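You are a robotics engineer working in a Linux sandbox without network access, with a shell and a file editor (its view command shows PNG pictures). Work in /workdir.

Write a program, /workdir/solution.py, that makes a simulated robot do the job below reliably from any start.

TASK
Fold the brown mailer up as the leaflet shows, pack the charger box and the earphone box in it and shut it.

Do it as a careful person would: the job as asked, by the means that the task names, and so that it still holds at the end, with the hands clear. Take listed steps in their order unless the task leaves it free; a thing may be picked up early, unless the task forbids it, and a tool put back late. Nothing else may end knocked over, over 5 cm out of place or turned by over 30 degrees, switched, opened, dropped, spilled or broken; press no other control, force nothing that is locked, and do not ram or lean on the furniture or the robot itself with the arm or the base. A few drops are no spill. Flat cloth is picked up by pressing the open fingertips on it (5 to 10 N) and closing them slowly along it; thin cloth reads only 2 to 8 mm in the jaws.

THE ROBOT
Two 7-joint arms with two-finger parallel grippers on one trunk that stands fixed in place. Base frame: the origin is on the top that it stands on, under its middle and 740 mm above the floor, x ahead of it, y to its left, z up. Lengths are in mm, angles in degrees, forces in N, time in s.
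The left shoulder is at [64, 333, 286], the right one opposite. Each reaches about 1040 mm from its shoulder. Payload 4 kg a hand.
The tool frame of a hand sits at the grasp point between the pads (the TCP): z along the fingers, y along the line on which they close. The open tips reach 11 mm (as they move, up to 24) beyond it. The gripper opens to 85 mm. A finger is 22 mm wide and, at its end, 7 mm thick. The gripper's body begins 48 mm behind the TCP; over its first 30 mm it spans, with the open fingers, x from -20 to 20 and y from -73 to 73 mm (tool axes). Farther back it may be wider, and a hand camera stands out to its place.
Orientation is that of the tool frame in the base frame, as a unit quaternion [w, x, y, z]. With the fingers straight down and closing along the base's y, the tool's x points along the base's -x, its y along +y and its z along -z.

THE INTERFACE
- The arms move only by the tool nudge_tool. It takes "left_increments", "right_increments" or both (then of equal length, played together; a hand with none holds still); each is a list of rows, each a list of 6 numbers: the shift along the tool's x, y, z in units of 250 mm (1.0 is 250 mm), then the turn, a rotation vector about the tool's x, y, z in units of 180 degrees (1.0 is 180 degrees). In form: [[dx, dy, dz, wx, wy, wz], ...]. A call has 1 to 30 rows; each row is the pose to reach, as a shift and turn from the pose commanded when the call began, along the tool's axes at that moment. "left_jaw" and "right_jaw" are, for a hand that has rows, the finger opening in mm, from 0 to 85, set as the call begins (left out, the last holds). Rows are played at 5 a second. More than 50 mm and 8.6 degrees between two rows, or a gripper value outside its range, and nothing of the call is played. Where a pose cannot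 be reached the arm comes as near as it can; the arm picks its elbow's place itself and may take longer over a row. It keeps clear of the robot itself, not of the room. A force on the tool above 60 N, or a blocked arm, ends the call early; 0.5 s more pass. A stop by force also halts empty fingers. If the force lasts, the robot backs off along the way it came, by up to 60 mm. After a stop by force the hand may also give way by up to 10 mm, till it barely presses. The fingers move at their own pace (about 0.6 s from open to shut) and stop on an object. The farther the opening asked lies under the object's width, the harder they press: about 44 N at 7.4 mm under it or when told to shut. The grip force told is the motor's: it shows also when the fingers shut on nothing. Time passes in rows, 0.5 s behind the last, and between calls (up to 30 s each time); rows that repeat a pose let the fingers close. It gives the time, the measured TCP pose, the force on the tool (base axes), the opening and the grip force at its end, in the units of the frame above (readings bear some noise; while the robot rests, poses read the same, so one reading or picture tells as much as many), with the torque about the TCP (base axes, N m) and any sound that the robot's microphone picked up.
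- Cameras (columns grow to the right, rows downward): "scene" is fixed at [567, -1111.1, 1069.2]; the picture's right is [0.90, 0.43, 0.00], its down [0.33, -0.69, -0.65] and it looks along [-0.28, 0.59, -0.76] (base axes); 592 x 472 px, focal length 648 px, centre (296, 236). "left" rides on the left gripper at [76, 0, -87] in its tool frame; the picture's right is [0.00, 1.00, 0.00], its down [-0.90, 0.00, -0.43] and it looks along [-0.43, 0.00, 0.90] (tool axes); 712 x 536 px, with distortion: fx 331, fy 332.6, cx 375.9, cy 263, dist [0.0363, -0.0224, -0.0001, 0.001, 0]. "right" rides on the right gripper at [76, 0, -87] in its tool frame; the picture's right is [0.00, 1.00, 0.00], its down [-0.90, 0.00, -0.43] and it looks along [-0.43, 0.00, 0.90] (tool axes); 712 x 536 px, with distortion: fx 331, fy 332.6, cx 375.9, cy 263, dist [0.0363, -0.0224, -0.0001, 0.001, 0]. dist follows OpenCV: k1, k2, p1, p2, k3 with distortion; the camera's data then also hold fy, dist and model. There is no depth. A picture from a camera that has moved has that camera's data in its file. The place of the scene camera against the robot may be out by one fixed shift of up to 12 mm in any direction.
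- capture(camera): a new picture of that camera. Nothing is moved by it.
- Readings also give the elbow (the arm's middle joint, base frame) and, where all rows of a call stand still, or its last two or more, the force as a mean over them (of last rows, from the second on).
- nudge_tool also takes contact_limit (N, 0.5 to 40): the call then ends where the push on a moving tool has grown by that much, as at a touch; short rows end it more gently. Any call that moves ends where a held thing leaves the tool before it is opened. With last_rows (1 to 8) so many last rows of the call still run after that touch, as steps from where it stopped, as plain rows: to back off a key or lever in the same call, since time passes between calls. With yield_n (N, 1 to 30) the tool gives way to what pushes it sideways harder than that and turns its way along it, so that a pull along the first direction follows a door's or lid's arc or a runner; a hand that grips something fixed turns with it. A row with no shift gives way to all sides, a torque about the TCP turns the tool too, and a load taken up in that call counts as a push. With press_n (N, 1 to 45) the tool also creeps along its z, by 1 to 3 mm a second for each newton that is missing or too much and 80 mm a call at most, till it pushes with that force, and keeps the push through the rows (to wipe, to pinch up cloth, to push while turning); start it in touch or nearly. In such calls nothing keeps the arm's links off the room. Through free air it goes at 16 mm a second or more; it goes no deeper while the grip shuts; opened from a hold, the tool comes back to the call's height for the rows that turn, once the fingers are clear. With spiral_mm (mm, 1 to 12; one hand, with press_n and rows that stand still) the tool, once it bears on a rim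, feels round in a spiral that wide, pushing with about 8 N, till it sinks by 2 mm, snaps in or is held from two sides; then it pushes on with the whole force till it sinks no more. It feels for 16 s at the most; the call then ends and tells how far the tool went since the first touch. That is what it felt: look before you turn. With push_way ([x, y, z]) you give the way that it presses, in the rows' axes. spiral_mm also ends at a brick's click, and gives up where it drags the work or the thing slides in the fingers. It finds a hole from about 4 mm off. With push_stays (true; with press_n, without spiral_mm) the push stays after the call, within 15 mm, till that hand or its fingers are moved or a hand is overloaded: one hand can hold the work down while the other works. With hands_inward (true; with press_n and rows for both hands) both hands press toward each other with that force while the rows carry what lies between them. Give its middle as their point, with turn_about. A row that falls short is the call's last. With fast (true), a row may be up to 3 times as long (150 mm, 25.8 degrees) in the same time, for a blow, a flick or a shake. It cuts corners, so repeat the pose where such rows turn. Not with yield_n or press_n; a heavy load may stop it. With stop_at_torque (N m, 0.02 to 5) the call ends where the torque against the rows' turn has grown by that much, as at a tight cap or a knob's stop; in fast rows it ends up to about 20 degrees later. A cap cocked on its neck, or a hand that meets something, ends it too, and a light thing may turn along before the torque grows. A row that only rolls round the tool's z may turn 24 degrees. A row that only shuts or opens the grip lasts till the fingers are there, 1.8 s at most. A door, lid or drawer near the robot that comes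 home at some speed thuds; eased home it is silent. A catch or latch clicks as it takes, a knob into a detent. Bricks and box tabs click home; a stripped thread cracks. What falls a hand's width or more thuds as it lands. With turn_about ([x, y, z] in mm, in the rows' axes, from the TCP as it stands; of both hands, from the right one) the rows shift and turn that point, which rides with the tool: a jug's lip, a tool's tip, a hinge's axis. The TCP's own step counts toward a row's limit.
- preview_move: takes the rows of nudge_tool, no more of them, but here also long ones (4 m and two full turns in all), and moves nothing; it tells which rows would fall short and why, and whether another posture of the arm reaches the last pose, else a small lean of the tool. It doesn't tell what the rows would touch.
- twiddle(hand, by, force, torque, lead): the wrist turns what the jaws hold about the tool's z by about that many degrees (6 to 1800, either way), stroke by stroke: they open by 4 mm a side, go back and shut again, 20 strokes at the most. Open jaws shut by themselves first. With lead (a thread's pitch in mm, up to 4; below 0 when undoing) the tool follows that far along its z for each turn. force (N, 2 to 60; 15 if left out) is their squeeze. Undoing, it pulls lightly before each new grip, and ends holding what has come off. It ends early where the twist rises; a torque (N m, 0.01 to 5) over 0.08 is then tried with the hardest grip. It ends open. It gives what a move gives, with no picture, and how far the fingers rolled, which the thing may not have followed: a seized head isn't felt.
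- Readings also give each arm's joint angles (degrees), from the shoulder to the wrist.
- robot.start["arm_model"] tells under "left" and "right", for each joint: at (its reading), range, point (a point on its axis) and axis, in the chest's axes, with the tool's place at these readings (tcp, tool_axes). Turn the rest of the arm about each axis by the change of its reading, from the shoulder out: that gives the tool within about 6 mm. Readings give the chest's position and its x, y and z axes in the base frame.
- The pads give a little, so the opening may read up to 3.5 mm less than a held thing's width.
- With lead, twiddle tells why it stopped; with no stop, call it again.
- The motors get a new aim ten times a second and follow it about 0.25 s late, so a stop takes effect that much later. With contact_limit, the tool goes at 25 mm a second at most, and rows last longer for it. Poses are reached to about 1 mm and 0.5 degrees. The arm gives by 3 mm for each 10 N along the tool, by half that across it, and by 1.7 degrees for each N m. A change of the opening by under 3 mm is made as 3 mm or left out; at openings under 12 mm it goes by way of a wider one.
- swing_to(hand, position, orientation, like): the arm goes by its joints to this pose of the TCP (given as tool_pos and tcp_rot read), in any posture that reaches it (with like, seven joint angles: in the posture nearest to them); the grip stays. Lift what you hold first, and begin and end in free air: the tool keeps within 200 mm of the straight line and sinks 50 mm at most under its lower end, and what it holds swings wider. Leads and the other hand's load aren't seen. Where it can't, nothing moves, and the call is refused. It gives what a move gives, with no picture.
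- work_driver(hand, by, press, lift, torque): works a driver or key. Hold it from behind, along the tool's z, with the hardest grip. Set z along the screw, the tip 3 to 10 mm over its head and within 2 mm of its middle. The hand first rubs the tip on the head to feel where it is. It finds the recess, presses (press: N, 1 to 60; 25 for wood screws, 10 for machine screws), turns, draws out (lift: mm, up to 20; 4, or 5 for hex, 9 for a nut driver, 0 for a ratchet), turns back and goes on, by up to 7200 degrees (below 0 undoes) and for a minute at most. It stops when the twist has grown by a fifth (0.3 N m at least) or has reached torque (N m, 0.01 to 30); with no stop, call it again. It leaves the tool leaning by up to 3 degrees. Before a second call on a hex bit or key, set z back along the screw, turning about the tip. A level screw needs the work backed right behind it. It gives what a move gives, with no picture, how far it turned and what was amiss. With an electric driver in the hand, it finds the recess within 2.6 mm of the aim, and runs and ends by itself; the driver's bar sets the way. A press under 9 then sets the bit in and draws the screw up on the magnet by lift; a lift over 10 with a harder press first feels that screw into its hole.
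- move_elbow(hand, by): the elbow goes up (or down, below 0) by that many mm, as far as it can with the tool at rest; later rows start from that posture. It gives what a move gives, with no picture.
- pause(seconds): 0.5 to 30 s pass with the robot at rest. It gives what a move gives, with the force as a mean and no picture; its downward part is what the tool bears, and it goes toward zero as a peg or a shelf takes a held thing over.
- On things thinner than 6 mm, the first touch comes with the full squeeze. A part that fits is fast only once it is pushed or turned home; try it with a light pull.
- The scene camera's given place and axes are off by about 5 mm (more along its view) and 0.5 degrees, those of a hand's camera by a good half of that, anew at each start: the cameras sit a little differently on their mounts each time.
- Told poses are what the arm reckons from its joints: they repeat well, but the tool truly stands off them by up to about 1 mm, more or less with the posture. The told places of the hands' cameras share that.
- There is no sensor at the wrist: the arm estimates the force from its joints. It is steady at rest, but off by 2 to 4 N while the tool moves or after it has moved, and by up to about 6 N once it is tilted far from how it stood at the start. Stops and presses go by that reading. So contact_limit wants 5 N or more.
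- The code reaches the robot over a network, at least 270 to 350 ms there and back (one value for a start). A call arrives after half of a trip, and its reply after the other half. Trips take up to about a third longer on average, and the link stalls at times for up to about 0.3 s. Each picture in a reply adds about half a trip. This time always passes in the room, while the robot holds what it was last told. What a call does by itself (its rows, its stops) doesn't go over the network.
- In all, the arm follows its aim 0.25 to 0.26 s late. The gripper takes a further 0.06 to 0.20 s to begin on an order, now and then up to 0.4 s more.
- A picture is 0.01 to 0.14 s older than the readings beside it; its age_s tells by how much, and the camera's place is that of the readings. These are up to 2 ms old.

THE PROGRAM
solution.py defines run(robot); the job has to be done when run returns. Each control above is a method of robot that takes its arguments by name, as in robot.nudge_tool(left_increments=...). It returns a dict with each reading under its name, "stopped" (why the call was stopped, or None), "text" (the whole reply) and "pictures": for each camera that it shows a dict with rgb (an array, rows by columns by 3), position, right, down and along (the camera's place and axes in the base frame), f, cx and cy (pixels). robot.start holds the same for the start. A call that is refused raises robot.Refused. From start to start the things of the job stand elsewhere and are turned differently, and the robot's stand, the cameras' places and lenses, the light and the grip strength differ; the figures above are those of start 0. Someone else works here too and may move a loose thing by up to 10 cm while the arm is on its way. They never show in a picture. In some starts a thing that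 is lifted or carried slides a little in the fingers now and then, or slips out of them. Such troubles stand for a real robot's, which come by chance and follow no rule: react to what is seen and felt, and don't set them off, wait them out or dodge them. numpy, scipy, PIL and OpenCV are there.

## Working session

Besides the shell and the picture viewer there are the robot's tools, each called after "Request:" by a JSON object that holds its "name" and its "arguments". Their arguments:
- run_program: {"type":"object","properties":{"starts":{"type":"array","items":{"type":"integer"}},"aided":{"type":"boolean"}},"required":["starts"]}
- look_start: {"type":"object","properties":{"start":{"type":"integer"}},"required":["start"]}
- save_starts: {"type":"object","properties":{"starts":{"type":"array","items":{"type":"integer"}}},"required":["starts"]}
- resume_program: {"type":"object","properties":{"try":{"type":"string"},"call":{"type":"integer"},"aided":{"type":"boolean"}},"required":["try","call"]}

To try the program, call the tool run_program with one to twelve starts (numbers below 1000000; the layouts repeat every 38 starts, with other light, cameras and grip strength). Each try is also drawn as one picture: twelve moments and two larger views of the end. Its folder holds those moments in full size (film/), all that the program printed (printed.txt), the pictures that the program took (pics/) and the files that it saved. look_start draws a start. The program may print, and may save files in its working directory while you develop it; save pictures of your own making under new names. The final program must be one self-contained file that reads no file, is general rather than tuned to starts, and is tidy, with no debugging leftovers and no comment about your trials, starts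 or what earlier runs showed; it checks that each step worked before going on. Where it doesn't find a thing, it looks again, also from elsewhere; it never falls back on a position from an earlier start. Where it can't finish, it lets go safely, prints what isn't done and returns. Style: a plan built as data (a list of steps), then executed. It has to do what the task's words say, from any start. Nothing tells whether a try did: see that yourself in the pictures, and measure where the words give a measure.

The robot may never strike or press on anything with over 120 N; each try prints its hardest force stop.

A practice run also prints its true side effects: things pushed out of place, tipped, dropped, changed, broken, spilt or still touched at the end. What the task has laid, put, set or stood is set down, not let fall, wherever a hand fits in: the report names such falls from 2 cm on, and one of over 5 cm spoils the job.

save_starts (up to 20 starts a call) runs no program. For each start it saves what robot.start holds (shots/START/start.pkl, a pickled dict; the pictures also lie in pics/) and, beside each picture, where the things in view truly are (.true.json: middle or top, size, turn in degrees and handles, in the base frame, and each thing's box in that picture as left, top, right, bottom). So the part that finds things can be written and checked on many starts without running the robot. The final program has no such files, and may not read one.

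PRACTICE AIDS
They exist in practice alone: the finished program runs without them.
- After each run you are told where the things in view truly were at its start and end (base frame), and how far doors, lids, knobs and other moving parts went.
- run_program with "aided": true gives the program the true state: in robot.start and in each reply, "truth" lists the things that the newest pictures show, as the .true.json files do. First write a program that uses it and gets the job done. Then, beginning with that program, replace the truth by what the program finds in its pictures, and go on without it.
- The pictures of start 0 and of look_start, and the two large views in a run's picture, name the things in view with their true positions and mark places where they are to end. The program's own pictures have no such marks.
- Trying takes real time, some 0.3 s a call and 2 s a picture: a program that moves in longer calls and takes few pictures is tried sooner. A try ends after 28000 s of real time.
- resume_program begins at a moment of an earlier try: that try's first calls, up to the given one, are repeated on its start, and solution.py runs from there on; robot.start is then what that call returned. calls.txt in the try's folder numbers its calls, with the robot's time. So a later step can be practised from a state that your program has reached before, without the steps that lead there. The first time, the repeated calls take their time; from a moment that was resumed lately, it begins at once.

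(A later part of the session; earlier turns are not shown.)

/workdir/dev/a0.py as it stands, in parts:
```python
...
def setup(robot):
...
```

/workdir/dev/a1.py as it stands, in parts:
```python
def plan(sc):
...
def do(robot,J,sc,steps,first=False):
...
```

```bash
cd /workdir; for f in dev/mk.sh dev/log.py dev/a0.py dev/a1.py dev/a2.py dev/lg.sh dev/wk.sh dev/fake.py dev/vis0.py dev/lay2.py; do echo "### $f"; cat $f; done
```

```text
### dev/mk.sh
#!/bin/bash
cd /workdir; cat src/p1_robot.py src/p2_world.py src/p3_steps.py src/p4_planner.py $(ls src/p5_*.py 2>/dev/null) src/p6_job.py dev/log.py "$@" > solution.py; python3 -m py_compile solution.py
### dev/log.py

# ---- dev logging
import time as _time
np.set_printoptions(precision=1, suppress=True, linewidth=220)
LOG=open('log.txt','w')
PEND=[]
def log(*a):
    if PEND: print(PEND.pop(),file=LOG)
    print(*a,file=LOG,flush=True)
_play=Arms.play
def _logged(self,paths,**k):
    r=_play(self,paths,**k)
    if PEND:
        for h in paths:
            if norm(self.lag(h))>1.4: PEND[0]+=' lag%s'%np.round(self.lag(h),1)
        print(PEND.pop(),file=LOG,flush=True)
    return r
Arms.play=_logged
SH={'right inner wall':'Ri','right wall top':'Rt','right outer wall':'Ro','right front ear':'Rfe','right back ear':'Rbe','right lid wing':'Rw','left inner wall':'Li','left wall top':'Lt','left outer wall':'Lo','left front ear':'Lfe','left back ear':'Lbe','left lid wing':'Lw','front wall':'F','back wall':'B','lid':'Lid','tuck flap':'T'}
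def tstr(r):
    out=[]
    for x in sorted(r.get('truth',[]) or [],key=lambda x:SH.get(x['name'][13:],'')):
        n=x['name']
        if n=='brown mailer': out.append('M%d,%d,%d y%d t%d'%(*x['centre'],x['yaw'],x['tilt']))
        elif n[13:] in SH and abs(x['now'])>=1: out.append('%s=%d'%(SH[n[13:]],x['now']))
    return ' '.join(out)
class Spy:
    def __init__(s,r): s.r=r; s.start=r.start; s.Refused=r.Refused; s.n=0; s.truth=r.start.get('truth')
    def __getattr__(s,name):
        f=getattr(s.r,name)
        def call(**k):
            r=f(**k); s.n+=1
            if r.get('truth'): s.truth=r['truth']
            if name in('nudge_tool','pause','move_elbow'):
                hs=[h for h in HANDS if h+'_increments' in k]
                fs=' '.join('%s[%d %d %d]'%(h[0],*r[h+'_contact_force']) for h in HANDS)
                extra=[l for l in r['text'].split('\n') if 'reach' in l or 'short' in l]
                if PEND: print(PEND.pop(),file=LOG,flush=True)
                PEND.append(' '.join(map(str,('  #%d %.0fs'%(s.n,r['time_s']),name[:5],''.join(h[0].upper()+str(len(k[h+'_increments']))+' g%.1f'%r[h+'_finger_gap'] for h in hs),fs,tstr(r),r['stopped'] or '',r.get('sound') or '',*extra))))
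            return r
        return call
### dev/a0.py

W={6:((10,100,90.),(-250,150,90.)),24:((363,-259,-45.),(455,-26,-42.))}
def truth_look(J,robot,cams=('scene',)):
    for cam in cams: robot.capture(camera=cam)
    t={x['name']:x for x in robot.truth}
    if 'brown mailer' in t:
        m=t['brown mailer']; J.scene.mailer=np.array([*m['centre'][:2],m['yaw']],float)
    for n in BOXES:
        if n in t: J.scene.boxes[n]=np.array([*t[n]['centre'][:2],t[n]['yaw']],float)
def setup(robot):
    robot=Spy(robot); J=Hands(robot); sc=J.scene
    truth_look(J,robot,())
    a=J.arms
    a.play({h:a.path(h,[shifted(a.told[h],z=330-a.told[h][Z]),pose(380,170*SIGN[h],330,-90*SIGN[h],0,0,85)]) for h in HANDS})
    for h in HANDS: a.settle(h)
    k=6 if sc.mailer[1]>0 else 24
    sc.table,sc.leaflet=map(np.array,W[k])
    return robot,J,sc,a
def state(J,hand,tag=''):
    m=J.arms.measured(hand); t=J.arms.told[hand]; pl=J.scene.mailer
    log('     ',tag,'tip',to_local(pl,m[:3]),'told',to_local(pl,t[:3]),'lean',turned(m[4:6],-pl[2]),'F',to_local(pl*[0,0,1],J.arms.force(hand)),'Fo',to_local(pl*[0,0,1],J.arms.force(OTHER[hand])))

def resume(robot,k):
    robot=Spy(robot); J=Hands(robot); sc=J.scene; a=J.arms
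    sc.table,sc.leaflet=map(np.array,W[k])
    for h in HANDS:
        if 1<a.gap(h)<8: a.move(h,with_jaw(a.told[h],34))
        if a.told[h][Z]<60:
            for _ in range(2):
                if not a.move(h,drawn_back(a.told[h],110-a.told[h][Z]),20): break
        a.settle(h)
    truth_look(J,robot,('scene','left','right'))
    return robot,J,sc,a
def attach(robot,k):
    robot=Spy(robot); J=Hands(robot); sc=J.scene; a=J.arms
    sc.table,sc.leaflet=map(np.array,W[k])
    for h in HANDS:
        if a.gap(h)<8: a.told[h][JAW]=0
    truth_look(J,robot,('scene','left','right'))
    return robot,J,sc,a
def hinges(robot,*names):
    log('     ',{SH[x['name'][13:]]:round(x['now'],1) for x in robot.truth if SH.get(x['name'][13:]) in names})
### dev/a1.py
def plan(sc):
    f,fr=flap_step(),front_step()
    for s in(f,fr): s.prepare(FLAT)
    r=[s.rooms(sc,sc.mailer[None])[0] for s in(f,fr)]
    first=[front_step(),flap_step()] if r[1]>r[0] else [flap_step(),front_step()]
    steps=first+[raise_step(),back_step()]+[ear_step(s,e) for s in SIDES for e in('front','back')]+[side_step(s) for s in ('right','left')]+[wing_step(s) for s in SIDES]
    f=FLAT
    for s in steps: s.prepare(f); f=s.after
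    return steps
def do(robot,J,sc,steps,first=False):
    costs=outlook(sc,steps)
    for s in steps:
      try:
        log('==',s.name); sc.folds=s.before
        b=best_ways(sc,s,sc.mailer[None],J.held)[0]
        if b[0]<ENOUGH and not (first and s is steps[0]):
            for leg in plan_drag(sc,costs[s.name]):
                log(' drag',leg[0],leg[1],leg[2][-1]); J.drag(*leg)
            J.let_go(); truth_look(J,robot)
            b=best_ways(sc,s,sc.mailer[None],J.held)[0]
        hand=HANDS[int(b[1])]; way=s.ways[int(b[2])]; hold=s.holds[int(b[3])]
        log(' room %.1f'%b[0],hand,'hold',hold,'way',way[1].keys[0])
        J.take_hold(OTHER[hand],hold); truth_look(J,robot,('scene',OTHER[hand])); log(' work')
        J.work(hand,way); sc.folds=s.after; truth_look(J,robot,('scene',hand))
      except Halt as e:
        log('HALT',e); print('HALT',s.name,e); break
### dev/a2.py
def run(robot):
    robot,J,sc,a=attach(robot,24)
    h='right'; loc=placed(np.r_[0,0,-sc.mailer[2]],a.told[h]); yaw=round(wrap(loc[YAW])/180)*180; along=loc[LEAN_X]
    def at(w,l,lean):
        w,l=np.array(w,float),np.array(l,float)
        return J.at(stack(-50,56.5+63*cos(w)+109.5*cos(l)+24.5*sin(lean),1.5+63*sin(w)+109.5*sin(l)+24.5*cos(lean),yaw,along,lean,0))
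    for w in(25,50,75):
        a.move(h,at([w-12,w],[w-12,w],0),12); hinges(robot,'B','Lid','T')
    a.wait(3)
    for w in(45,25,12,0):
        a.move(h,at([w+10,w],[w+10,w],15),12); hinges(robot,'B','Lid','T')
    for w,l in((20,-11.3),(32,-17.7),(45,-24),(65,-26),(90,-12)):
        s=a.move(h,at(w,l,15),5); hinges(robot,'B','Lid','T')
        if s or norm(a.force(h))>25: break
### dev/lg.sh
#!/bin/bash
# compact log view: only changed hinge values
python3 - "$@" <<'P'
import sys,re
for f in sys.argv[1:]:
    print('#####',f); last={}
    for l in open(f'/workdir/runs/{f}/log.txt'):
        l=l.rstrip()
        if l.startswith('  #'):
            cur=dict(re.findall(r' (\w+)=(-?\d+)',l)); m=re.search(r'M-?\d+,\S+ y\S+ t\S+',l)
            l2=re.sub(r' \w+=-?\d+','',l)
            if m:
                if last.get('M')==m.group(0): l2=l2.replace(m.group(0),'')
                cur['M']=m.group(0)
            ch=[f'{k}={v}' for k,v in cur.items() if k!='M' and abs(int(v)-int(last.get(k,0)))>=2]
            for k,v in cur.items():
                if k=='M' or f'{k}={v}' in ch: last[k]=v
            l=re.sub(' +',' ',l2.replace('nudge','').replace('; the commanded pose is now the measured one','')+' '+' '.join(ch))
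        print(l[:230])
P
### dev/wk.sh
#!/bin/bash
# only the working part of the named steps
r=$1; shift
dev/lg.sh $r | awk -v pat="$1" '/^==/{on=($0~pat); w=0; if(on)print; next} on&&/^ room|HALT/{print; next} on&&/^ work/{w=1; next} on&&w&&!/move_/' | sed 's/ g0.0//; s/lag\[/[/' | cut -c1-150
### dev/fake.py
import sys,time
for f in ('p1_robot','p2_world','p3_steps','p4_planner','p6_job'): exec(open(f'/workdir/src/{f}.py').read())
np.set_printoptions(precision=1,suppress=True,linewidth=200)
import pickle
class Fake:
    class Refused(Exception): pass
    def __init__(s,k):
        s.start=pickle.load(open(f'/workdir/shots/{k}/start.pkl','rb')); s.state={k:v for k,v in s.start.items() if k!='pictures'}; s.n=0; s.rows=0
        s.state['stopped']=None; s.state['text']=''
    def nudge_tool(s,**k):
        s.n+=1; st=s.state=dict(s.state)
        for h in HANDS:
            if h+'_increments' in k:
                rows=np.array(k[h+'_increments']); R=Rotation.from_quat(np.roll(st[h+'_tcp_rot'],-1)); s.rows+=len(rows)
                d=np.diff(np.r_[np.zeros((1,6)),rows],axis=0); assert norm(d[:,:3]).max()*250<50, d
                rr=Rotation.from_rotvec(np.r_[np.zeros((1,3)),rows[:,3:]]*np.pi); assert np.degrees((rr[:-1].inv()*rr[1:]).magnitude()).max()<8.6
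                st[h+'_tool_pos']=st[h+'_tool_pos']+R.apply(rows[-1,:3]*250)
                st[h+'_tcp_rot']=np.roll((R*rr[-1]).as_quat(),1)
                if h+'_jaw' in k: st[h+'_finger_gap']=max(k[h+'_jaw'],2)
                p=pose_of(st[h+'_tool_pos'],st[h+'_tcp_rot'],0); b,_,j7=posture(h,p)
                st[h+'_elbow']=b[ELBOW]; st[h+'_joint angles']=[0]*6+[SIGN[h]*j7]
                st[h+'_contact_force']=[0,0,HOLD_FORCE*(p[Z]<-3)]
        return st
    def pause(s,**k): return s.state
    def move_elbow(s,**k): return s.state
### dev/vis0.py
import numpy as np, cv2, json
def loadpic(path):
    d=json.load(open(path[:-4]+'.json')); d={k:(np.array(v) if isinstance(v,list) else v) for k,v in d.items()}
    d['rgb']=cv2.imread(path)[:,:,::-1].copy(); return d
def project(c,P):
    d=P-c['position']; z=d@c['along']; x=d@c['right']/z; y=d@c['down']/z
    if 'dist' in c:
        k1,k2,p1,p2,k3=c['dist']; r2=np.minimum(x*x+y*y,2.2); g=1+k1*r2+k2*r2*r2+k3*r2**3
        x,y=x*g+2*p1*x*y+p2*(r2+2*x*x), y*g+p1*(r2+2*y*y)+2*p2*x*y
    return np.stack([c['cx']+c['f']*x,c['cy']+c.get('fy',c['f'])*y],-1),z
def ortho(c,org,ex,ey,xr,yr,res):
    X,Y=np.meshgrid(np.arange(*xr,res),np.arange(yr[1],yr[0],-res))
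    P=org+X[...,None]*ex+Y[...,None]*ey
    uv,z=project(c,P); uv[z<1]=-10
    return cv2.remap(c['rgb'],uv[...,0].astype('f4'),uv[...,1].astype('f4'),cv2.INTER_CUBIC)
### dev/lay2.py
import sys; sys.path.insert(0,'dev')
from vis0 import *
import pickle,glob
def truth(s):
    o={}
    for f in glob.glob(f'shots/{s}/pics/*.true.json'):
        for t in json.load(open(f))['things']: o[t['name']]=t
    return o
H=[(0,-119),(123,-117),(145,-102),(145,-59),(161,-57),(232,-52),(232,52),(161,57),(145,59),(145,102),(123,117),(87,119),(117,136),(143,171),(143,203),(87,222),(84,285),(0,285)]
OUT=np.array(H+[(-a,b) for a,b in H[::-1]],float)
def R2(a): a=np.radians(a); return np.array([[np.cos(a),-np.sin(a)],[np.sin(a),np.cos(a)]])
if __name__=='__main__':
  T=[]
  for s in range(38):
    d=pickle.load(open(f'shots/{s}/start.pkl','rb'))
    res=5.5
    im=ortho(d['pictures']['scene'],np.zeros(3),np.array([0,-1.,0]),np.array([1.,0,0]),(-800,800),(-400,800),res)
    im=cv2.convertScaleAbs(im[:,:,::-1],alpha=1.3)
    px=lambda x,y:(int((800-y)/res),int((800-x)/res))
    for x,y in((60,330),(60,-330),(0,0)): cv2.circle(im,px(x,y),8,(0,0,255),1)
    for x in (200,400): cv2.line(im,px(x,30),px(x,-30),(255,0,0))
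    t=truth(s)
    for n,col in(('brown mailer',(0,255,255)),('charger box',(255,0,255)),('earphone box',(255,0,255)),('mailer leaflet',(0,255,0))):
        if n not in t: print(s,'no',n); continue
        o=t[n]; P=OUT if n=='brown mailer' else np.array([(-1,-1),(1,-1),(1,1),(-1,1)])*np.array(o['size'][:2])/2
        P=P@R2(o['yaw']).T+o['centre'][:2]
        cv2.polylines(im,[np.array([px(*p) for p in P])],True,col)
    cv2.putText(im,str(s),(3,15),0,.55,(0,255,255),2); T.append(im)
    print(s,*['%s %d,%d,%d'%(n[:4],*t[n]['centre'][:2],t[n]['yaw']) for n in('brown mailer','mailer leaflet','charger box','earphone box') if n in t])
  T+=[T[0]*0]*4
  cv2.imwrite('/tmp/a.png',np.vstack([np.hstack(T[i*6:i*6+6]) for i in range(7)]))
```

```bash
cd /workdir; cat > dev/a2.py <<'E'
def run(robot):
    robot,J,sc,a=setup(robot); do(robot,J,sc,plan(sc),True)
E
dev/mk.sh dev/a0.py dev/a1.py dev/a2.py
```

```text
(no output)
```

Request:
{"name": "run_program", "arguments": {"starts": [6,24], "aided": true}}

```text
start 6: the program ran to its end; ended at 468 s after 194 calls; force stops 0; side effects: ml box front is still touched; picture: runs/028_start6/film.png
truly, at the start (base frame, mm): brown mailer middle [224.0, 64.0, 2.0], turned 57.0 degrees; charger box middle [18.0, -229.0, 10.0], turned 14.0 degrees; brown mailer inside top [221.0, 67.0, 3.0], turned 57.0 degrees; earphone box middle [182.0, 334.0, 9.0], turned 122.0 degrees; brown mailer right inner wall middle [332.0, 231.0, 2.0], turned to 0.0 degrees (shut 90.0, open 0.0); brown mailer right wall top middle [314.0, 203.0, 2.0], turned to 0.0 degrees (shut 90.0, open 0.0); brown mailer right outer wall middle [295.0, 173.0, 2.0], turned to -0.0 degrees (shut 90.0, open 0.0); brown mailer front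 wall middle [297.0, 17.0, 2.0], turned to 0.0 degrees (shut 90.0, open 0.0); brown mailer right front ear middle [362.0, 118.0, 2.0], turned to -0.0 degrees (shut 90.0, open 0.0); brown mailer right back ear middle [216.0, 212.0, 2.0], turned to 0.0 degrees (shut 90.0, open 0.0); brown mailer left front ear middle [231.0, -83.0, 2.0], turned to -0.0 degrees (shut 90.0, open 0.0); brown mailer left outer wall middle [153.0, -45.0, 2.0], turned to -0.0 degrees (shut 90.0, open 0.0); brown mailer right lid wing middle [137.0, 252.0, 2.0], turned to 0.0 degrees (shut 90.0, open 0.0); brown mailer left wall top middle [134.0, -74.0, 2.0], turned to 0.0 degrees (shut 90.0, open 0.0); brown mailer back wall middle [150.0, 112.0, 2.0], turned to -0.0 degrees (shut 90.0, open 0.0); brown mailer left inner wall middle [115.0, -103.0, 2.0], turned to 0.0 degrees (shut 90.0, open 0.0)
truly, at the end (base frame, mm): brown mailer middle [277.0, 311.0, 2.0], turned 90.0 degrees; charger box middle [23.0, -250.0, 10.0], turned -9.0 degrees; brown mailer inside top [273.0, 311.0, 3.0], turned 90.0 degrees; earphone box middle [360.0, 522.0, 9.0], turned 91.0 degrees; brown mailer right front ear middle [309.0, 414.0, 32.0], turned to 72.2 degrees (shut 90.0, open 0.0); brown mailer front wall middle [334.0, 312.0, 33.0], turned to 89.5 degrees (shut 90.0, open 0.0); brown mailer left inner wall middle [278.0, 189.0, 76.0], turned to 45.8 degrees (shut 90.0, open 0.0); brown mailer lid middle [205.0, 311.0, 119.0], turned to 0.5 degrees (shut 90.0, open 0.0); brown mailer right outer wall middle [276.0, 441.0, 2.0], turned to 0.1 degrees (shut 90.0, open 0.0); brown mailer right back ear middle [240.0, 408.0, 35.0], turned to 85.4 degrees (shut 90.0, open 0.0); brown mailer left front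 ear middle [309.0, 217.0, 32.0], turned to 90.3 degrees (shut 90.0, open 0.0); brown mailer left lid wing middle [206.0, 200.0, 119.0], turned to 1.2 degrees (shut 90.0, open 0.0); brown mailer tuck flap middle [214.0, 311.0, 196.0], turned to 42.9 degrees (shut 90.0, open 0.0); brown mailer left wall top middle [278.0, 168.0, 50.0], turned to 42.5 degrees (shut 90.0, open 0.0); brown mailer left outer wall middle [278.0, 190.0, 24.0], turned to 44.7 degrees (shut 90.0, open 0.0); brown mailer back wall middle [216.0, 311.0, 33.0], turned to 82.2 degrees (shut 90.0, open 0.0)
truly, parts that move: brown mailer right inner wall turns from 90 (shut) to 0 (open) degrees: 0 at the start, -0.6 to 14.7 on the way, 0.6 at the end; brown mailer right wall top turns from 90 (shut) to 0 (open) degrees: 0 at the start, -1.1 to 24 on the way, 24 at the end; brown mailer right outer wall turns from 90 (shut) to 0 (open) degrees: -0 at the start, -0.9 to 7.1 on the way, 0.1 at the end; brown mailer front wall turns from 90 (shut) to 0 (open) degrees: 0 at the start, 0 to 145.9 on the way, 89.5 at the end; brown mailer right front ear turns from 90 (shut) to 0 (open) degrees: -0 at the start, -26.4 to 158.9 on the way, 72.2 at the end; brown mailer right back ear turns from 90 (shut) to 0 (open) degrees: 0 at the start, -27.8 to 152.3 on the way, 85.4 at the end; brown mailer left front ear turns from 90 (shut) to 0 (open) degrees: -0 at the start, -26.4 to 159.8 on the way, 90.3 at the end; brown mailer left outer wall turns from 90 (shut) to 0 (open) degrees: -0 at the start, -0.3 to 86.6 on the way, 44.7 at the end
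HALT left side stopped in row 8 (right hand): the arm was blocked; the commanded pose is now the measured one

start 24: the program ran to its end; ended at 373 s after 151 calls; force stops 0; side effects: ml box front is still touched; picture: runs/028_start24/film.png
truly, at the start (base frame, mm): brown mailer middle [256.0, -310.0, 2.0], turned -117.0 degrees; charger box middle [102.0, 70.0, 10.0], turned -137.0 degrees; brown mailer inside top [260.0, -311.0, 3.0], turned -117.0 degrees; earphone box middle [551.0, -562.0, 9.0], turned 72.0 degrees; mailer leaflet middle [455.0, -26.0, 133.0], turned -42.0 degrees; brown mailer right lid wing middle [362.0, -487.0, 2.0], turned to 0.0 degrees (shut 90.0, open 0.0); brown mailer tuck flap middle [485.0, -426.0, 2.0], turned to -0.0 degrees (shut 90.0, open 0.0); brown mailer right back ear middle [279.0, -456.0, 2.0], turned to 0.0 degrees (shut 90.0, open 0.0); brown mailer lid middle [412.0, -389.0, 2.0], turned to -0.0 degrees (shut 90.0, open 0.0); brown mailer left inner wall middle [346.0, -132.0, 2.0], turned to 0.0 degrees (shut 90.0, open 0.0); brown mailer back wall middle [335.0, -350.0, 2.0], turned to -0.0 degrees (shut 90.0, open 0.0); brown mailer left wall top middle [331.0, -163.0, 2.0], turned to 0.0 degrees (shut 90.0, open 0.0); brown mailer right inner wall middle [166.0, -487.0, 2.0], turned to 0.0 degrees (shut 90.0, open 0.0); brown mailer right wall top middle [181.0, -457.0, 2.0], turned to 0.0 degrees (shut 90.0, open 0.0); brown mailer left back ear middle [388.0, -242.0, 2.0], turned to 0.0 degrees (shut 90.0, open 0.0); brown mailer right outer wall middle [197.0, -426.0, 2.0], turned to -0.0 degrees (shut 90.0, open 0.0)
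truly, at the end (base frame, mm): brown mailer middle [441.0, -278.0, 2.0], turned -45.0 degrees; charger box middle [102.0, 70.0, 10.0], turned -137.0 degrees; brown mailer inside top [444.0, -275.0, 3.0], turned -45.0 degrees; earphone box middle [551.0, -562.0, 9.0], turned 72.0 degrees; brown mailer left front ear middle [329.0, -227.0, 32.0], turned to 33.2 degrees (shut 90.0, open 0.0); brown mailer front wall middle [401.0, -318.0, 33.0], turned to 89.6 degrees (shut 90.0, open 0.0); brown mailer left outer wall middle [349.0, -186.0, 2.0], turned to 0.1 degrees (shut 90.0, open 0.0); brown mailer left back ear middle [402.0, -181.0, 37.0], turned to 86.0 degrees (shut 90.0, open 0.0); brown mailer left wall top middle [325.0, -162.0, 2.0], turned to 0.8 degrees (shut 90.0, open 0.0); brown mailer back wall middle [488.0, -232.0, 32.0], turned to 73.9 degrees (shut 90.0, open 0.0); brown mailer left inner wall middle [300.0, -138.0, 3.0], turned to 0.7 degrees (shut 90.0, open 0.0); brown mailer left lid wing middle [421.0, -147.0, 119.0], turned to 32.0 degrees (shut 90.0, open 0.0); brown mailer right front ear middle [487.0, -368.0, 32.0], turned to 88.5 degrees (shut 90.0, open 0.0); brown mailer lid middle [505.0, -214.0, 115.0], turned to -1.1 degrees (shut 90.0, open 0.0); brown mailer right outer wall middle [533.0, -370.0, 2.0], turned to 0.1 degrees (shut 90.0, open 0.0); brown mailer tuck flap middle [508.0, -212.0, 192.0], turned to 43.6 degrees (shut 90.0, open 0.0)
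truly, parts that move: brown mailer right lid wing turns from 90 (shut) to 0 (open) degrees: 0 at the start, 0 to 0.5 on the way, 0.4 at the end; brown mailer tuck flap turns from 90 (shut) to 0 (open) degrees: -0 at the start, -0 to 104.6 on the way, 43.6 at the end; brown mailer right back ear turns from 90 (shut) to 0 (open) degrees: 0 at the start, -27.8 to 0.1 on the way, -13 at the end; brown mailer lid turns from 90 (shut) to 0 (open) degrees: -0 at the start, -1.6 to 8.8 on the way, -1.1 at the end; brown mailer left inner wall turns from 90 (shut) to 0 (open) degrees: 0 at the start, 0 to 0.7 on the way, 0.7 at the end; brown mailer back wall turns from 90 (shut) to 0 (open) degrees: -0 at the start, -0.1 to 147.9 on the way, 73.9 at the end; brown mailer left wall top turns from 90 (shut) to 0 (open) degrees: 0 at the start, 0 to 0.9 on the way, 0.8 at the end; brown mailer right inner wall turns from 90 (shut) to 0 (open) degrees: 0 at the start, 0 to 1.4 on the way, 0.5 at the end
HALT right back ear there is no clear way for the right hand
```

```bash
cd /workdir; dev/wk.sh 028_start6 'lid|back wall|ear|side'; dev/wk.sh 028_start24 'lid|back wall|ear|side'
```

```text
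== lid
 room 28.2 right hold [188.   0.  -1. 180.   0.   0.  62.] way [ 50. 228.  26. 180. -12.  -0.   0.]
 #65 188s R12 g34.1 l[0 4 39] r[0 0 -1] 
 #66 190s R7 g34.1 l[0 4 38] r[2 -3 0] T=74
 #67 192s R1 g3.3 l[0 4 38] r[1 -4 0] T=90
 #68 197s R22 g3.3 l[0 4 39] r[-2 -3 3] M280,-39,2 y-165 t0 [-0.1 0.2 -1.4] B=92 Lid=8 T=13
 #69 202s pause l[0 4 38] r[-2 -2 3] 
 #70 205s R9 g3.3 l[0 4 38] r[-2 -2 4] B=48 Lid=2 T=51
 #71 206s R1 g34.1 l[0 4 38] r[0 0 0] [-0.5 0.2 -1.3] T=43
 #72 208s R4 g34.1 l[0 4 39] r[0 0 0] 
== back wall
 room 27.1 right hold [188.    0.    0.9 225.    9.9   9.9  62. ] way [ 72.   81.5  48.6 180.  -24.   34.    0. ]
 #83 225s R14 l[0 6 32] r[0 -2 -1] 
 #84 227s R4 l[0 6 32] r[0 -2 -1] B=55
 #85 231s R15 l[0 6 32] r[1 -10 9] M280,-38,2 y-164 t0 [-1.6 3.2 -3.6] B=139 Lbe=-3 Rbe=-3
   short 5.0
 #86 232s R1 l[0 6 32] r[2 -12 13] M279,-38,2 y-164 t0 [-1.9 4.5 -4.8] B=142 Lbe=-10 Rbe=-10
   short 1.8
 #87 233s R1 l[-1 6 33] r[2 -12 11] [-1.8 4.4 -4.4] B=145 Lbe=-17 Rbe=-17
   short -0.3
 #88 246s pause l[-1 6 33] r[1 -8 6] M279,-37,2 y-164 t0 B=148 Lbe=-27 Rbe=-27
 #89 249s R14 l[-1 6 33] r[0 0 -1] B=88 Lbe=-13 Rbe=-13
== left front ear
 room 32.1 left hold [ 60.   -5.    1.2 270.   -0.  -16.   44. ] way [-104.1  -95.8   27.   180.     0.     0.     0. ]
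 #102 275s L6 l[0 1 -1] r[-2 -2 31] 
 #103 277s L4 l[-1 1 0] r[-2 -2 31] 
 #104 282s L20 l[2 0 -1] r[-7 -6 33] M271,-48,2 y-169 t0 F=71 Lfe=159
 #105 284s pause l[1 0 0] r[-7 -6 33] 
 #106 288s L11 l[0 1 -2] r[-6 -5 33] M272,-48,2 y-169 t0 Lfe=90
== left back ear
 room 39.4 left hold [ 60.   -5.    1.2 270.   -0.  -16.   44. ] way [-96.1 102.6  27.  155.  -34.    0.    0. ]
 #111 295s L20 l[0 0 0] r[-5 -5 33] M272,-47,2 y-169 t0 
 #112 297s L4 l[0 2 1] r[-5 -5 33] 
 #113 302s L21 l[1 2 0] r[-5 -5 33] B=79 F=81 Lbe=151 Lfe=142
 #114 305s pause l[1 3 1] r[-5 -4 33] 
 #115 308s L13 l[-2 2 -3] r[-5 -4 33] B=77 F=71 Lbe=86 Lfe=90
== right front ear
 room 25.2 left hold [-52.  -56.5  26.  180.  -12.   -0.   34. ] way [104.1 -95.8  27.    0.    0.    0.    0. ]
 #126 329s L18 l[0 1 -1] r[-2 -1 2] 
 #127 330s L1 l[0 2 0] r[-2 -1 3] [ 0.6 -2.8 0.5] 
 #128 331s L4 l[0 2 0] r[-2 -1 2] 
 #129 336s L20 l[-1 0 -1] r[0 0 2] Rfe=158
 #130 339s pause l[0 0 0] r[-1 0 2] 
 #131 342s L11 l[0 1 0] r[-2 -1 3] Rfe=90
== right back ear
 room 28.1 left hold [-52.  -56.5  26.  180.  -12.   -0.   34. ] way [ 96.1 102.6  27.   25.   34.    0.    0. ]
 #150 376s L18 l[0 1 0] r[0 -1 1] 
 #151 379s L11 l[0 1 -1] r[0 -1 1] M278,319,2 y90 t0 
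 #153 383s L4 l[-6 11 22] r[1 -3 0] M280,317,2 y90 t0 [ 0.3 -4.1 -7.2] 
 #154 388s L21 l[0 1 -1] r[0 -1 0] M278,319,2 y90 t0 B=81 Rbe=152
 #155 391s pause l[0 1 -1] r[0 -1 0] B=78
 #156 394s L13 l[0 1 -2] r[0 -1 0] M279,319,2 y90 t0 Rbe=85 Rfe=71
== right side
 room 28.7 left hold [-52.  -56.5  26.  180.  -24.   -0.   34. ] way [251.    0.    0.5   0.    0.  -12.    0. ]
 #166 406s L5 l[0 0 -1] r[0 -1 0] 
 #168 409s L3 l[0 2 0] r[0 -1 0] 
 #169 411s L6 l[0 4 3] r[0 0 0] M278,318,2 y90 t0 
 #170 416s L20 l[0 6 1] r[1 -5 0] M279,316,2 y90 t0 [-0.2 -3. -0. ] Ri=14 Ro=7 Rt=18
   edge beyond -3.0 [0.2 3.  0. ]
 #171 417s L3 l[0 0 0] r[0 -1 0] M278,319,2 y90 t0 [0.1 2.4 0.4] Rt=3
 #172 420s L8 l[-1 4 0] r[0 -3 0] M279,318,2 y90 t0 
 #173 427s L30 l[0 2 0] r[0 -1 0] M278,318,2 y90 t0 Rt=24
 #174 429s L8 l[-1 0 1] r[0 -1 0] 
 #175 430s pause l[-1 0 1] r[0 -1 0] M279,318,2 y90 t0 
 #176 432s L5 l[0 1 0] r[0 -1 0] M278,318,2 y90 t0 
== left side
 room 28.2 right hold [ 52.  -56.5  26.    0.   24.    0.   34. ] way [-251.    0.   -0.  180.   -0.   -8.    0.]
 #186 445s R8 l[1 3 -2] r[0 0 1] 
 #187 447s R3 l[1 3 -2] r[0 -2 0] 
 #188 449s R6 l[1 3 -2] r[0 -2 0] 
 #189 454s R20 l[2 8 -1] r[0 -5 0] M280,321,2 y90 t0 Li=14 Lo=4 Lt=24
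   edge beyond -0.4 [-0.6 -0.4 -0.3]
 #190 455s R3 l[2 3 -2] r[0 -1 0] M279,318,2 y90 t0 [ 0.3 -2.9 -0.8] Lt=6
 #191 457s R8 l[1 4 -2] r[-1 -4 -1] M279,319,2 y90 t0 
 #192 464s R30 l[1 3 -2] r[1 1 8] M279,318,2 y90 t0 Lbe=98 Li=34 Lo=75 Lt=70
 #193 467s R8 l[3 2 -1] r[0 -1 3] M278,311,2 y91 t0 stopped in row 8 (right hand): the arm was blocked B=82 Lbe=118 Li=67 Lo=86 Lt=42
 #194 468s R1 l[3 2 -1] r[0 -1 0] M277,311,2 y91 t0 [-0. 1.4 3. ] Lbe=86 Li=45 Lo=44
HALT stopped in row 8 (right hand): the arm was blocked; the commanded pose is now the measured one
== lid
 room 28.8 right hold [168.    0.    0.9 180.   14.    0.   62. ] way [ 50. 228.  26. 180. -24.  -0.   0.]
 #61 173s R9 g33.9 l[1 2 35] r[1 1 0] 
 #62 175s R7 g34.4 l[1 2 35] r[-1 0 0] T=73
 #63 176s R1 g3.1 l[0 2 35] r[-1 1 0] T=89
 #64 182s R22 g4.8 l[1 2 35] r[0 -2 5] M367,-352,3 y136 t1 [ 0.4 -0.2 -1.8] B=92 Lid=8 T=15
 #65 186s pause l[1 2 35] r[0 -2 5] 
 #66 189s R9 g3.6 l[1 2 35] r[1 -2 2] M367,-351,2 y136 t0 [-0.6 0.9 -1.2] B=48 Lid=2 T=52
 #67 191s R1 g33.9 l[1 2 35] r[1 0 -1] B=46 T=44
 #68 192s R3 g33.9 l[1 2 35] r[0 0 0] 
== back wall
 room 27.7 right hold [188.    0.    0.9   0.   14.    0.   62. ] way [ 72.   81.5  48.6 180.  -24.   34.    0. ]
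 #82 217s R13 l[-1 4 34] r[0 0 -3] 
 #83 218s R4 l[-1 4 35] r[0 -2 -1] B=54
 #84 222s R15 l[0 4 34] r[-7 -8 10] M368,-349,2 y136 t0 [ 0.8 2.6 -3.2] B=139 Lbe=-3 Rbe=-3
   short 4.0
 #85 223s R1 l[0 4 35] r[-8 -9 11] [ 1.9 3.4 -3.9] B=142 Lbe=-11 Rbe=-11
   short 1.4
 #86 224s R1 l[0 4 34] r[-7 -8 10] [ 1.6 3.2 -3.4] B=145 Lbe=-17 Rbe=-17
   short -0.6
 #87 237s pause l[0 4 34] r[-5 -6 5] M368,-349,2 y137 t0 B=147 Lbe=-27 Rbe=-27
 #88 241s R14 l[0 4 35] r[1 0 -4] B=88 Lbe=-13 Rbe=-13
== left front ear
 room 32.1 right hold [ 60.   -5.    1.2 270.   -0.  -16.   44. ] way [-104.1  -95.8   27.   180.     0.     0.     0. ]
 #101 268s R15 l[-3 4 32] r[0 -1 0] [-1.5 1.2 0.8] 
 #102 269s R4 l[-3 4 32] r[-1 0 0] 
 #103 274s R20 l[-12 15 36] r[25 -30 2] M343,-347,4 y127 t2 [-19.1 16.5 -8.5] B=85 F=93 Lfe=70 Lo=-3 Ro=2
 #104 277s pause l[-12 15 36] r[24 -26 1] M342,-346,4 y128 t1 
 #105 280s R11 l[-11 10 33] r[-1 -2 -1] M337,-350,2 y124 t0 F=87 Lfe=39
== left back ear
 room 39.8 right hold [ 60.   -5.    1.2 270.   -0.  -16.   44. ] way [-96.1 102.6  27.  155.  -34.    0.    0. ]
 #110 285s R13 l[-11 9 33] r[0 0 -1] M337,-351,2 y124 t0 
 #111 287s R4 l[-11 9 33] r[6 -11 18] [-4.8 6.7 -8.6] B=83
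 #112 292s R21 l[-9 8 33] r[2 0 0] M341,-351,2 y125 t0 B=71 F=79 Lbe=152 Lid=-1 Lw=32
 #113 295s pause l[-9 7 32] r[2 -1 0] 
 #114 298s R13 l[-9 7 32] r[1 -1 -2] Lbe=86 Lfe=33
== right front ear
 room 32.1 left hold [-52.  -56.5  26.  180.  -12.   -0.   34. ] way [103.9 -96.   27.  270.    0.    0.    0. ]
 #125 314s L8 l[0 0 -1] r[0 0 -1] M341,-351,2 y125 t0 [ 0.6 -1.4 2.3] 
 #126 316s L4 l[0 0 0] r[0 -1 -1] M341,-352,2 y125 t0 
 #127 320s L20 l[-2 -2 0] r[1 0 -1] M342,-351,2 y125 t0 Rfe=157
 #128 323s pause l[-2 -2 0] r[1 0 -1] 
 #129 326s L11 l[-2 0 -2] r[0 0 -1] Rfe=88
== right back ear
 room 27.8 right hold [-52.  -56.5  26.    0.  -24.   -0.   34. ] way [ 96.1 102.6  27.   25.   34.    0.    0. ]
HALT there is no clear way for the right hand
```

View /workdir/runs/028_start6/film.png

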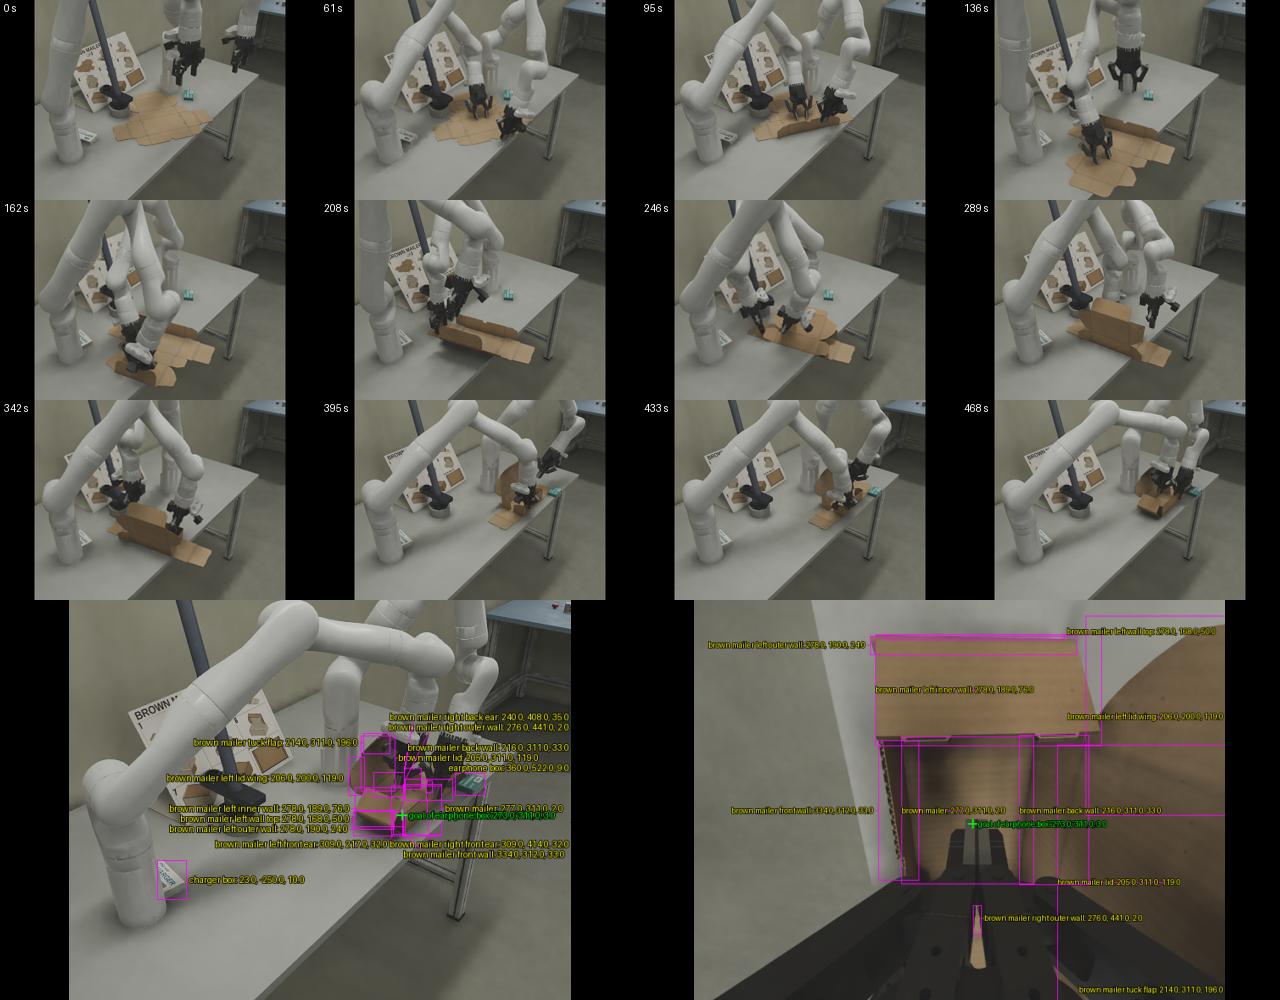

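```bash
cd /workdir; grep -nE '^  #(10[2-9]|11[0-6]|15[0-6]|19[0-4]) ' runs/028_start6/log.txt | cut -c1-260; echo; grep -nE '^  #(9[5-9]|10[0-5]|11[0-4]) ' runs/028_start24/log.txt | cut -c1-260; ls runs/028_start6 runs/028_start6/pics runs/028_start24/pics | tr '\n' ' '; python3 -c "import mujoco" 
```

```text
109:  #102 275s nudge L6 g0.0 l[0 1 -1] r[-2 -2 31] M279,-37,2 y-164 t0 B=88 F=86 Lfe=-11 Lid=1 Rbe=-13 Rfe=-11  
110:  #103 277s nudge L4 g0.0 l[-1 1 0] r[-2 -2 31] M279,-37,2 y-164 t0 B=88 F=86 Lfe=-11 Lid=1 Rbe=-13 Rfe=-11  
111:  #104 282s nudge L20 g0.0 l[2 0 -1] r[-7 -6 33] M271,-48,2 y-169 t0 B=87 F=71 Lbe=-13 Lfe=159 Lid=1 Rbe=-13 Rfe=-11  
112:  #105 284s pause  l[1 0 0] r[-7 -6 33] M271,-48,2 y-169 t0 B=87 F=71 Lbe=-13 Lfe=159 Lid=1 Rbe=-13 Rfe=-11  
113:  #106 288s nudge L11 g0.0 l[0 1 -2] r[-6 -5 33] M272,-48,2 y-169 t0 B=87 F=70 Lfe=90 Lid=1 Rbe=-13 Rfe=-11  
117:  #111 295s nudge L20 g0.0 l[0 0 0] r[-5 -5 33] M272,-47,2 y-169 t0 B=87 F=70 Lbe=-13 Lid=1 Rbe=-13 Rfe=-11  
118:  #112 297s nudge L4 g0.0 l[0 2 1] r[-5 -5 33] M272,-47,2 y-169 t0 B=87 F=70 Lbe=-13 Lid=1 Rbe=-13 Rfe=-11  
119:  #113 302s nudge L21 g0.0 l[1 2 0] r[-5 -5 33] M272,-47,2 y-169 t0 B=79 F=81 Lbe=151 Lfe=142 Lw=1 Rbe=-13 Rfe=-11  
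120:  #114 305s pause  l[1 3 1] r[-5 -4 33] M272,-47,2 y-169 t0 B=79 F=81 Lbe=151 Lfe=142 Lw=1 Rbe=-13 Rfe=-11  
121:  #115 308s nudge L13 g0.0 l[-2 2 -3] r[-5 -4 33] M272,-47,2 y-169 t0 B=77 F=71 Lbe=86 Lfe=90 Lw=1 Rbe=-13 Rfe=-11  
154:  #150 376s nudge L18 g0.0 l[0 1 0] r[0 -1 1] M279,319,2 y90 t0 B=75 F=89 Lbe=85 Lfe=90 Lw=1 Rfe=90 T=42  
155:  #151 379s nudge L11 g0.0 l[0 1 -1] r[0 -1 1] M278,319,2 y90 t0 B=75 F=89 Lbe=85 Lfe=90 Rbe=-13  
156:  #152 382s move_  l[0 1 -2] r[0 -1 0] M278,319,2 y90 t0 B=75 F=89 Lbe=85 Lfe=90 Rbe=-13   left hand out of reach, approached as far as the arm can: row 1
157:  #153 383s nudge L4 g0.0 l[-6 11 22] r[1 -3 0] M280,317,2 y90 t0 B=75 F=89 Lbe=85 Lfe=90 Rbe=-13 Rfe=90 Rw=1   lag[ 0.3 -4.1 -7.2]
158:  #154 388s nudge L21 g0.0 l[0 1 -1] r[0 -1 0] M278,319,2 y90 t0 B=81 F=89 Lbe=85 Lfe=90 Lid=1 Rbe=152 Rfe=90 Rw=1  
159:  #155 391s pause  l[0 1 -1] r[0 -1 0] M278,319,2 y90 t0 B=78 F=89 Lbe=85 Lfe=90 Lid=1 Rbe=151 Rfe=90 Rw=1  
160:  #156 394s nudge L13 g0.0 l[0 1 -2] r[0 -1 0] M279,319,2 y90 t0 B=78 F=89 Lbe=85 Lfe=90 Rbe=85 Rfe=71 Rw=1  
194:  #190 455s nudge R3 g0.0 l[2 3 -2] r[0 -1 0] M279,318,2 y90 t0 B=78 F=89 Lbe=85 Lfe=90 Lt=6 Rbe=85 Rfe=72   lag[ 0.3 -2.9 -0.8]
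195:  #191 457s nudge R8 g0.0 l[1 4 -2] r[-1 -4 -1] M279,319,2 y90 t0 B=78 F=89 Lbe=85 Lfe=90 Lt=6 Rbe=85 Rfe=72  
196:  #192 464s nudge R30 g0.0 l[1 3 -2] r[1 1 8] M279,318,2 y90 t0 B=78 F=89 Lbe=98 Lfe=90 Li=34 Lo=75 Lt=70 Lw=1 Rbe=85 Rfe=72  
197:  #193 467s nudge R8 g0.0 l[3 2 -1] r[0 -1 3] M278,311,2 y91 t0 B=82 F=89 Lbe=118 Lfe=90 Li=67 Lo=86 Lt=42 Lw=1 Rbe=85 Rfe=72 stopped in row 8 (right hand): the arm was blocked; the commanded pose is now the measured one 
198:  #194 468s nudge R1 g0.0 l[3 2 -1] r[0 -1 0] M277,311,2 y91 t0 F=89 Lbe=86 Lfe=90 Li=45 Lo=44 Lt=42 Lw=1 Rbe=85 Rfe=72 T=42   lag[-0.   1.4  3. ]

103:  #95 257s nudge L5 g44.0 l[-1 1 0] r[1 0 -4] M368,-348,2 y136 t0 B=88 F=87 Lfe=-13 Lid=1 Rbe=-13 Rfe=-13 T=43  
104:  #96 259s nudge L6 g44.8 l[-1 2 13] r[1 0 -4] M368,-348,2 y136 t0 B=88 F=87 Lfe=-13 Lid=1 Rbe=-13 Rfe=-13 T=43   lag[ -2.2   0.8 -10.7]
105:  #97 261s nudge L5 g45.9 l[-2 4 27] r[1 0 -4] M368,-349,2 y136 t0 B=88 F=87 Lfe=-13 Lid=1 Rbe=-13 Rfe=-13 T=43   lag[ -3.4   4.1 -22.2]
106:  #98 262s nudge L2 g46.5 l[-2 3 32] r[1 0 -4] M368,-349,2 y136 t0 B=88 F=87 Lfe=-13 Lid=1 Rbe=-13 Rfe=-13 T=43   lag[ -3.8   5.1 -26.4]
108:  #101 268s nudge R15 g0.0 l[-3 4 32] r[0 -1 0] M368,-349,2 y136 t0 B=88 F=87 Lfe=-13 Lid=1 Rbe=-13 Rfe=-13   lag[-1.5  1.2  0.8]
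109:  #102 269s nudge R4 g0.0 l[-3 4 32] r[-1 0 0] M368,-349,2 y136 t0 B=88 F=87 Lfe=-13 Lid=1 Rbe=-13 Rfe=-13  
110:  #103 274s nudge R20 g0.0 l[-12 15 36] r[25 -30 2] M343,-347,4 y127 t2 B=85 F=93 Lbe=-13 Lfe=70 Lid=1 Lo=-3 Rbe=-13 Rfe=-13 Ro=2   lag[-19.1  16.5  -8.5]
111:  #104 277s pause  l[-12 15 36] r[24 -26 1] M342,-346,4 y128 t1 B=85 F=93 Lbe=-13 Lfe=71 Lid=1 Lo=-3 Rbe=-13 Rfe=-13 Ro=2  
112:  #105 280s nudge R11 g0.0 l[-11 10 33] r[-1 -2 -1] M337,-350,2 y124 t0 B=85 F=87 Lfe=39 Lid=1 Rbe=-13 Rfe=-13  
116:  #110 285s nudge R13 g0.0 l[-11 9 33] r[0 0 -1] M337,-351,2 y124 t0 B=85 F=87 Lbe=-13 Lid=1 Rbe=-13 Rfe=-13  
117:  #111 287s nudge R4 g0.0 l[-11 9 33] r[6 -11 18] M337,-351,2 y124 t0 B=83 F=87 Lbe=-13 Lid=1 Rbe=-13 Rfe=-13   lag[-4.8  6.7 -8.6]
118:  #112 292s nudge R21 g0.0 l[-9 8 33] r[2 0 0] M341,-351,2 y125 t0 B=71 F=79 Lbe=152 Lfe=38 Lid=-1 Lw=32 Rbe=-13 Rfe=-13 Ro=1  
119:  #113 295s pause  l[-9 7 32] r[2 -1 0] M341,-351,2 y125 t0 B=71 F=79 Lbe=152 Lfe=38 Lid=-1 Lw=32 Rbe=-13 Rfe=-13 Ro=1  
120:  #114 298s nudge R13 g0.0 l[-9 7 32] r[1 -1 -2] M341,-351,2 y125 t0 B=71 F=80 Lbe=86 Lfe=33 Lw=32 Rbe=-13 Rfe=-13 Ro=1  
runs/028_start24/pics: 000_left.json 000_left.png 000_right.json 000_right.png 000_scene.json 000_scene.png 015_scene.json 015_scene.png 016_left.json 016_left.png 029_scene.json 029_scene.png 030_right.json 030_right.png 043_scene.json 043_scene.png 048_scene.json 048_scene.png 049_right.json 049_right.png 066_scene.json 066_scene.png 067_left.json 067_left.png 076_scene.json 076_scene.png 077_left.json 077_left.png 088_scene.json 088_scene.png 089_right.json 089_right.png 100_scene.json 100_scene.png 101_left.json 101_left.png 111_scene.json 111_scene.png 112_right.json 112_right.png 122_scene.json 122_scene.png 123_left.json 123_left.png 130_scene.json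 130_scene.png 131_right.json 131_right.png 132_scene.json 132_scene.png 133_left.json 133_left.png 140_scene.json 140_scene.png 141_right.json 141_right.png 148_scene.json 148_scene.png 149_right.json 149_right.png 155_scene.json 155_scene.png 156_left.json 156_left.png 171_scene.json 171_scene.png 176_scene.json 176_scene.png 177_left.json 177_left.png  runs/028_start6: calls.txt film film.png log.txt pics printed.txt solution.py  runs/028_start6/pics: 000_left.json 000_left.png 000_right.json 000_right.png 000_scene.json 000_scene.png 014_scene.json 014_scene.png 015_right.json 015_right.png 031_scene.json 031_scene.png 032_left.json 032_left.png 045_scene.json 045_scene.png 054_scene.json 054_scene.png 055_left.json 055_left.png 070_scene.json 070_scene.png 071_right.json 071_right.png 080_scene.json 080_scene.png 081_left.json 081_left.png 092_scene.json 092_scene.png 093_right.json 093_right.png 101_scene.json 101_scene.png 102_left.json 102_left.png 112_scene.json 112_scene.png 113_right.json 113_right.png 123_scene.json 123_scene.png 124_right.json 124_right.png 131_scene.json 131_scene.png 132_left.json 132_left.png 133_scene.json 133_scene.png 134_right.json 134_right.png 141_scene.json 141_scene.png 142_left.json 142_left.png 149_scene.json 149_scene.png 150_right.json 150_right.png 158_scene.json 158_scene.png 159_left.json 159_left.png 170_scene.json 170_scene.png 175_scene.json 175_scene.png 176_right.json 176_right.png 185_scene.json 185_scene.png 186_left.json 186_left.png 192_scene.json 192_scene.png 193_right.json 193_right.png 206_scene.json 206_scene.png 207_left.json 207_left.png 213_scene.json 213_scene.png 214_left.json 214_left.png 
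```

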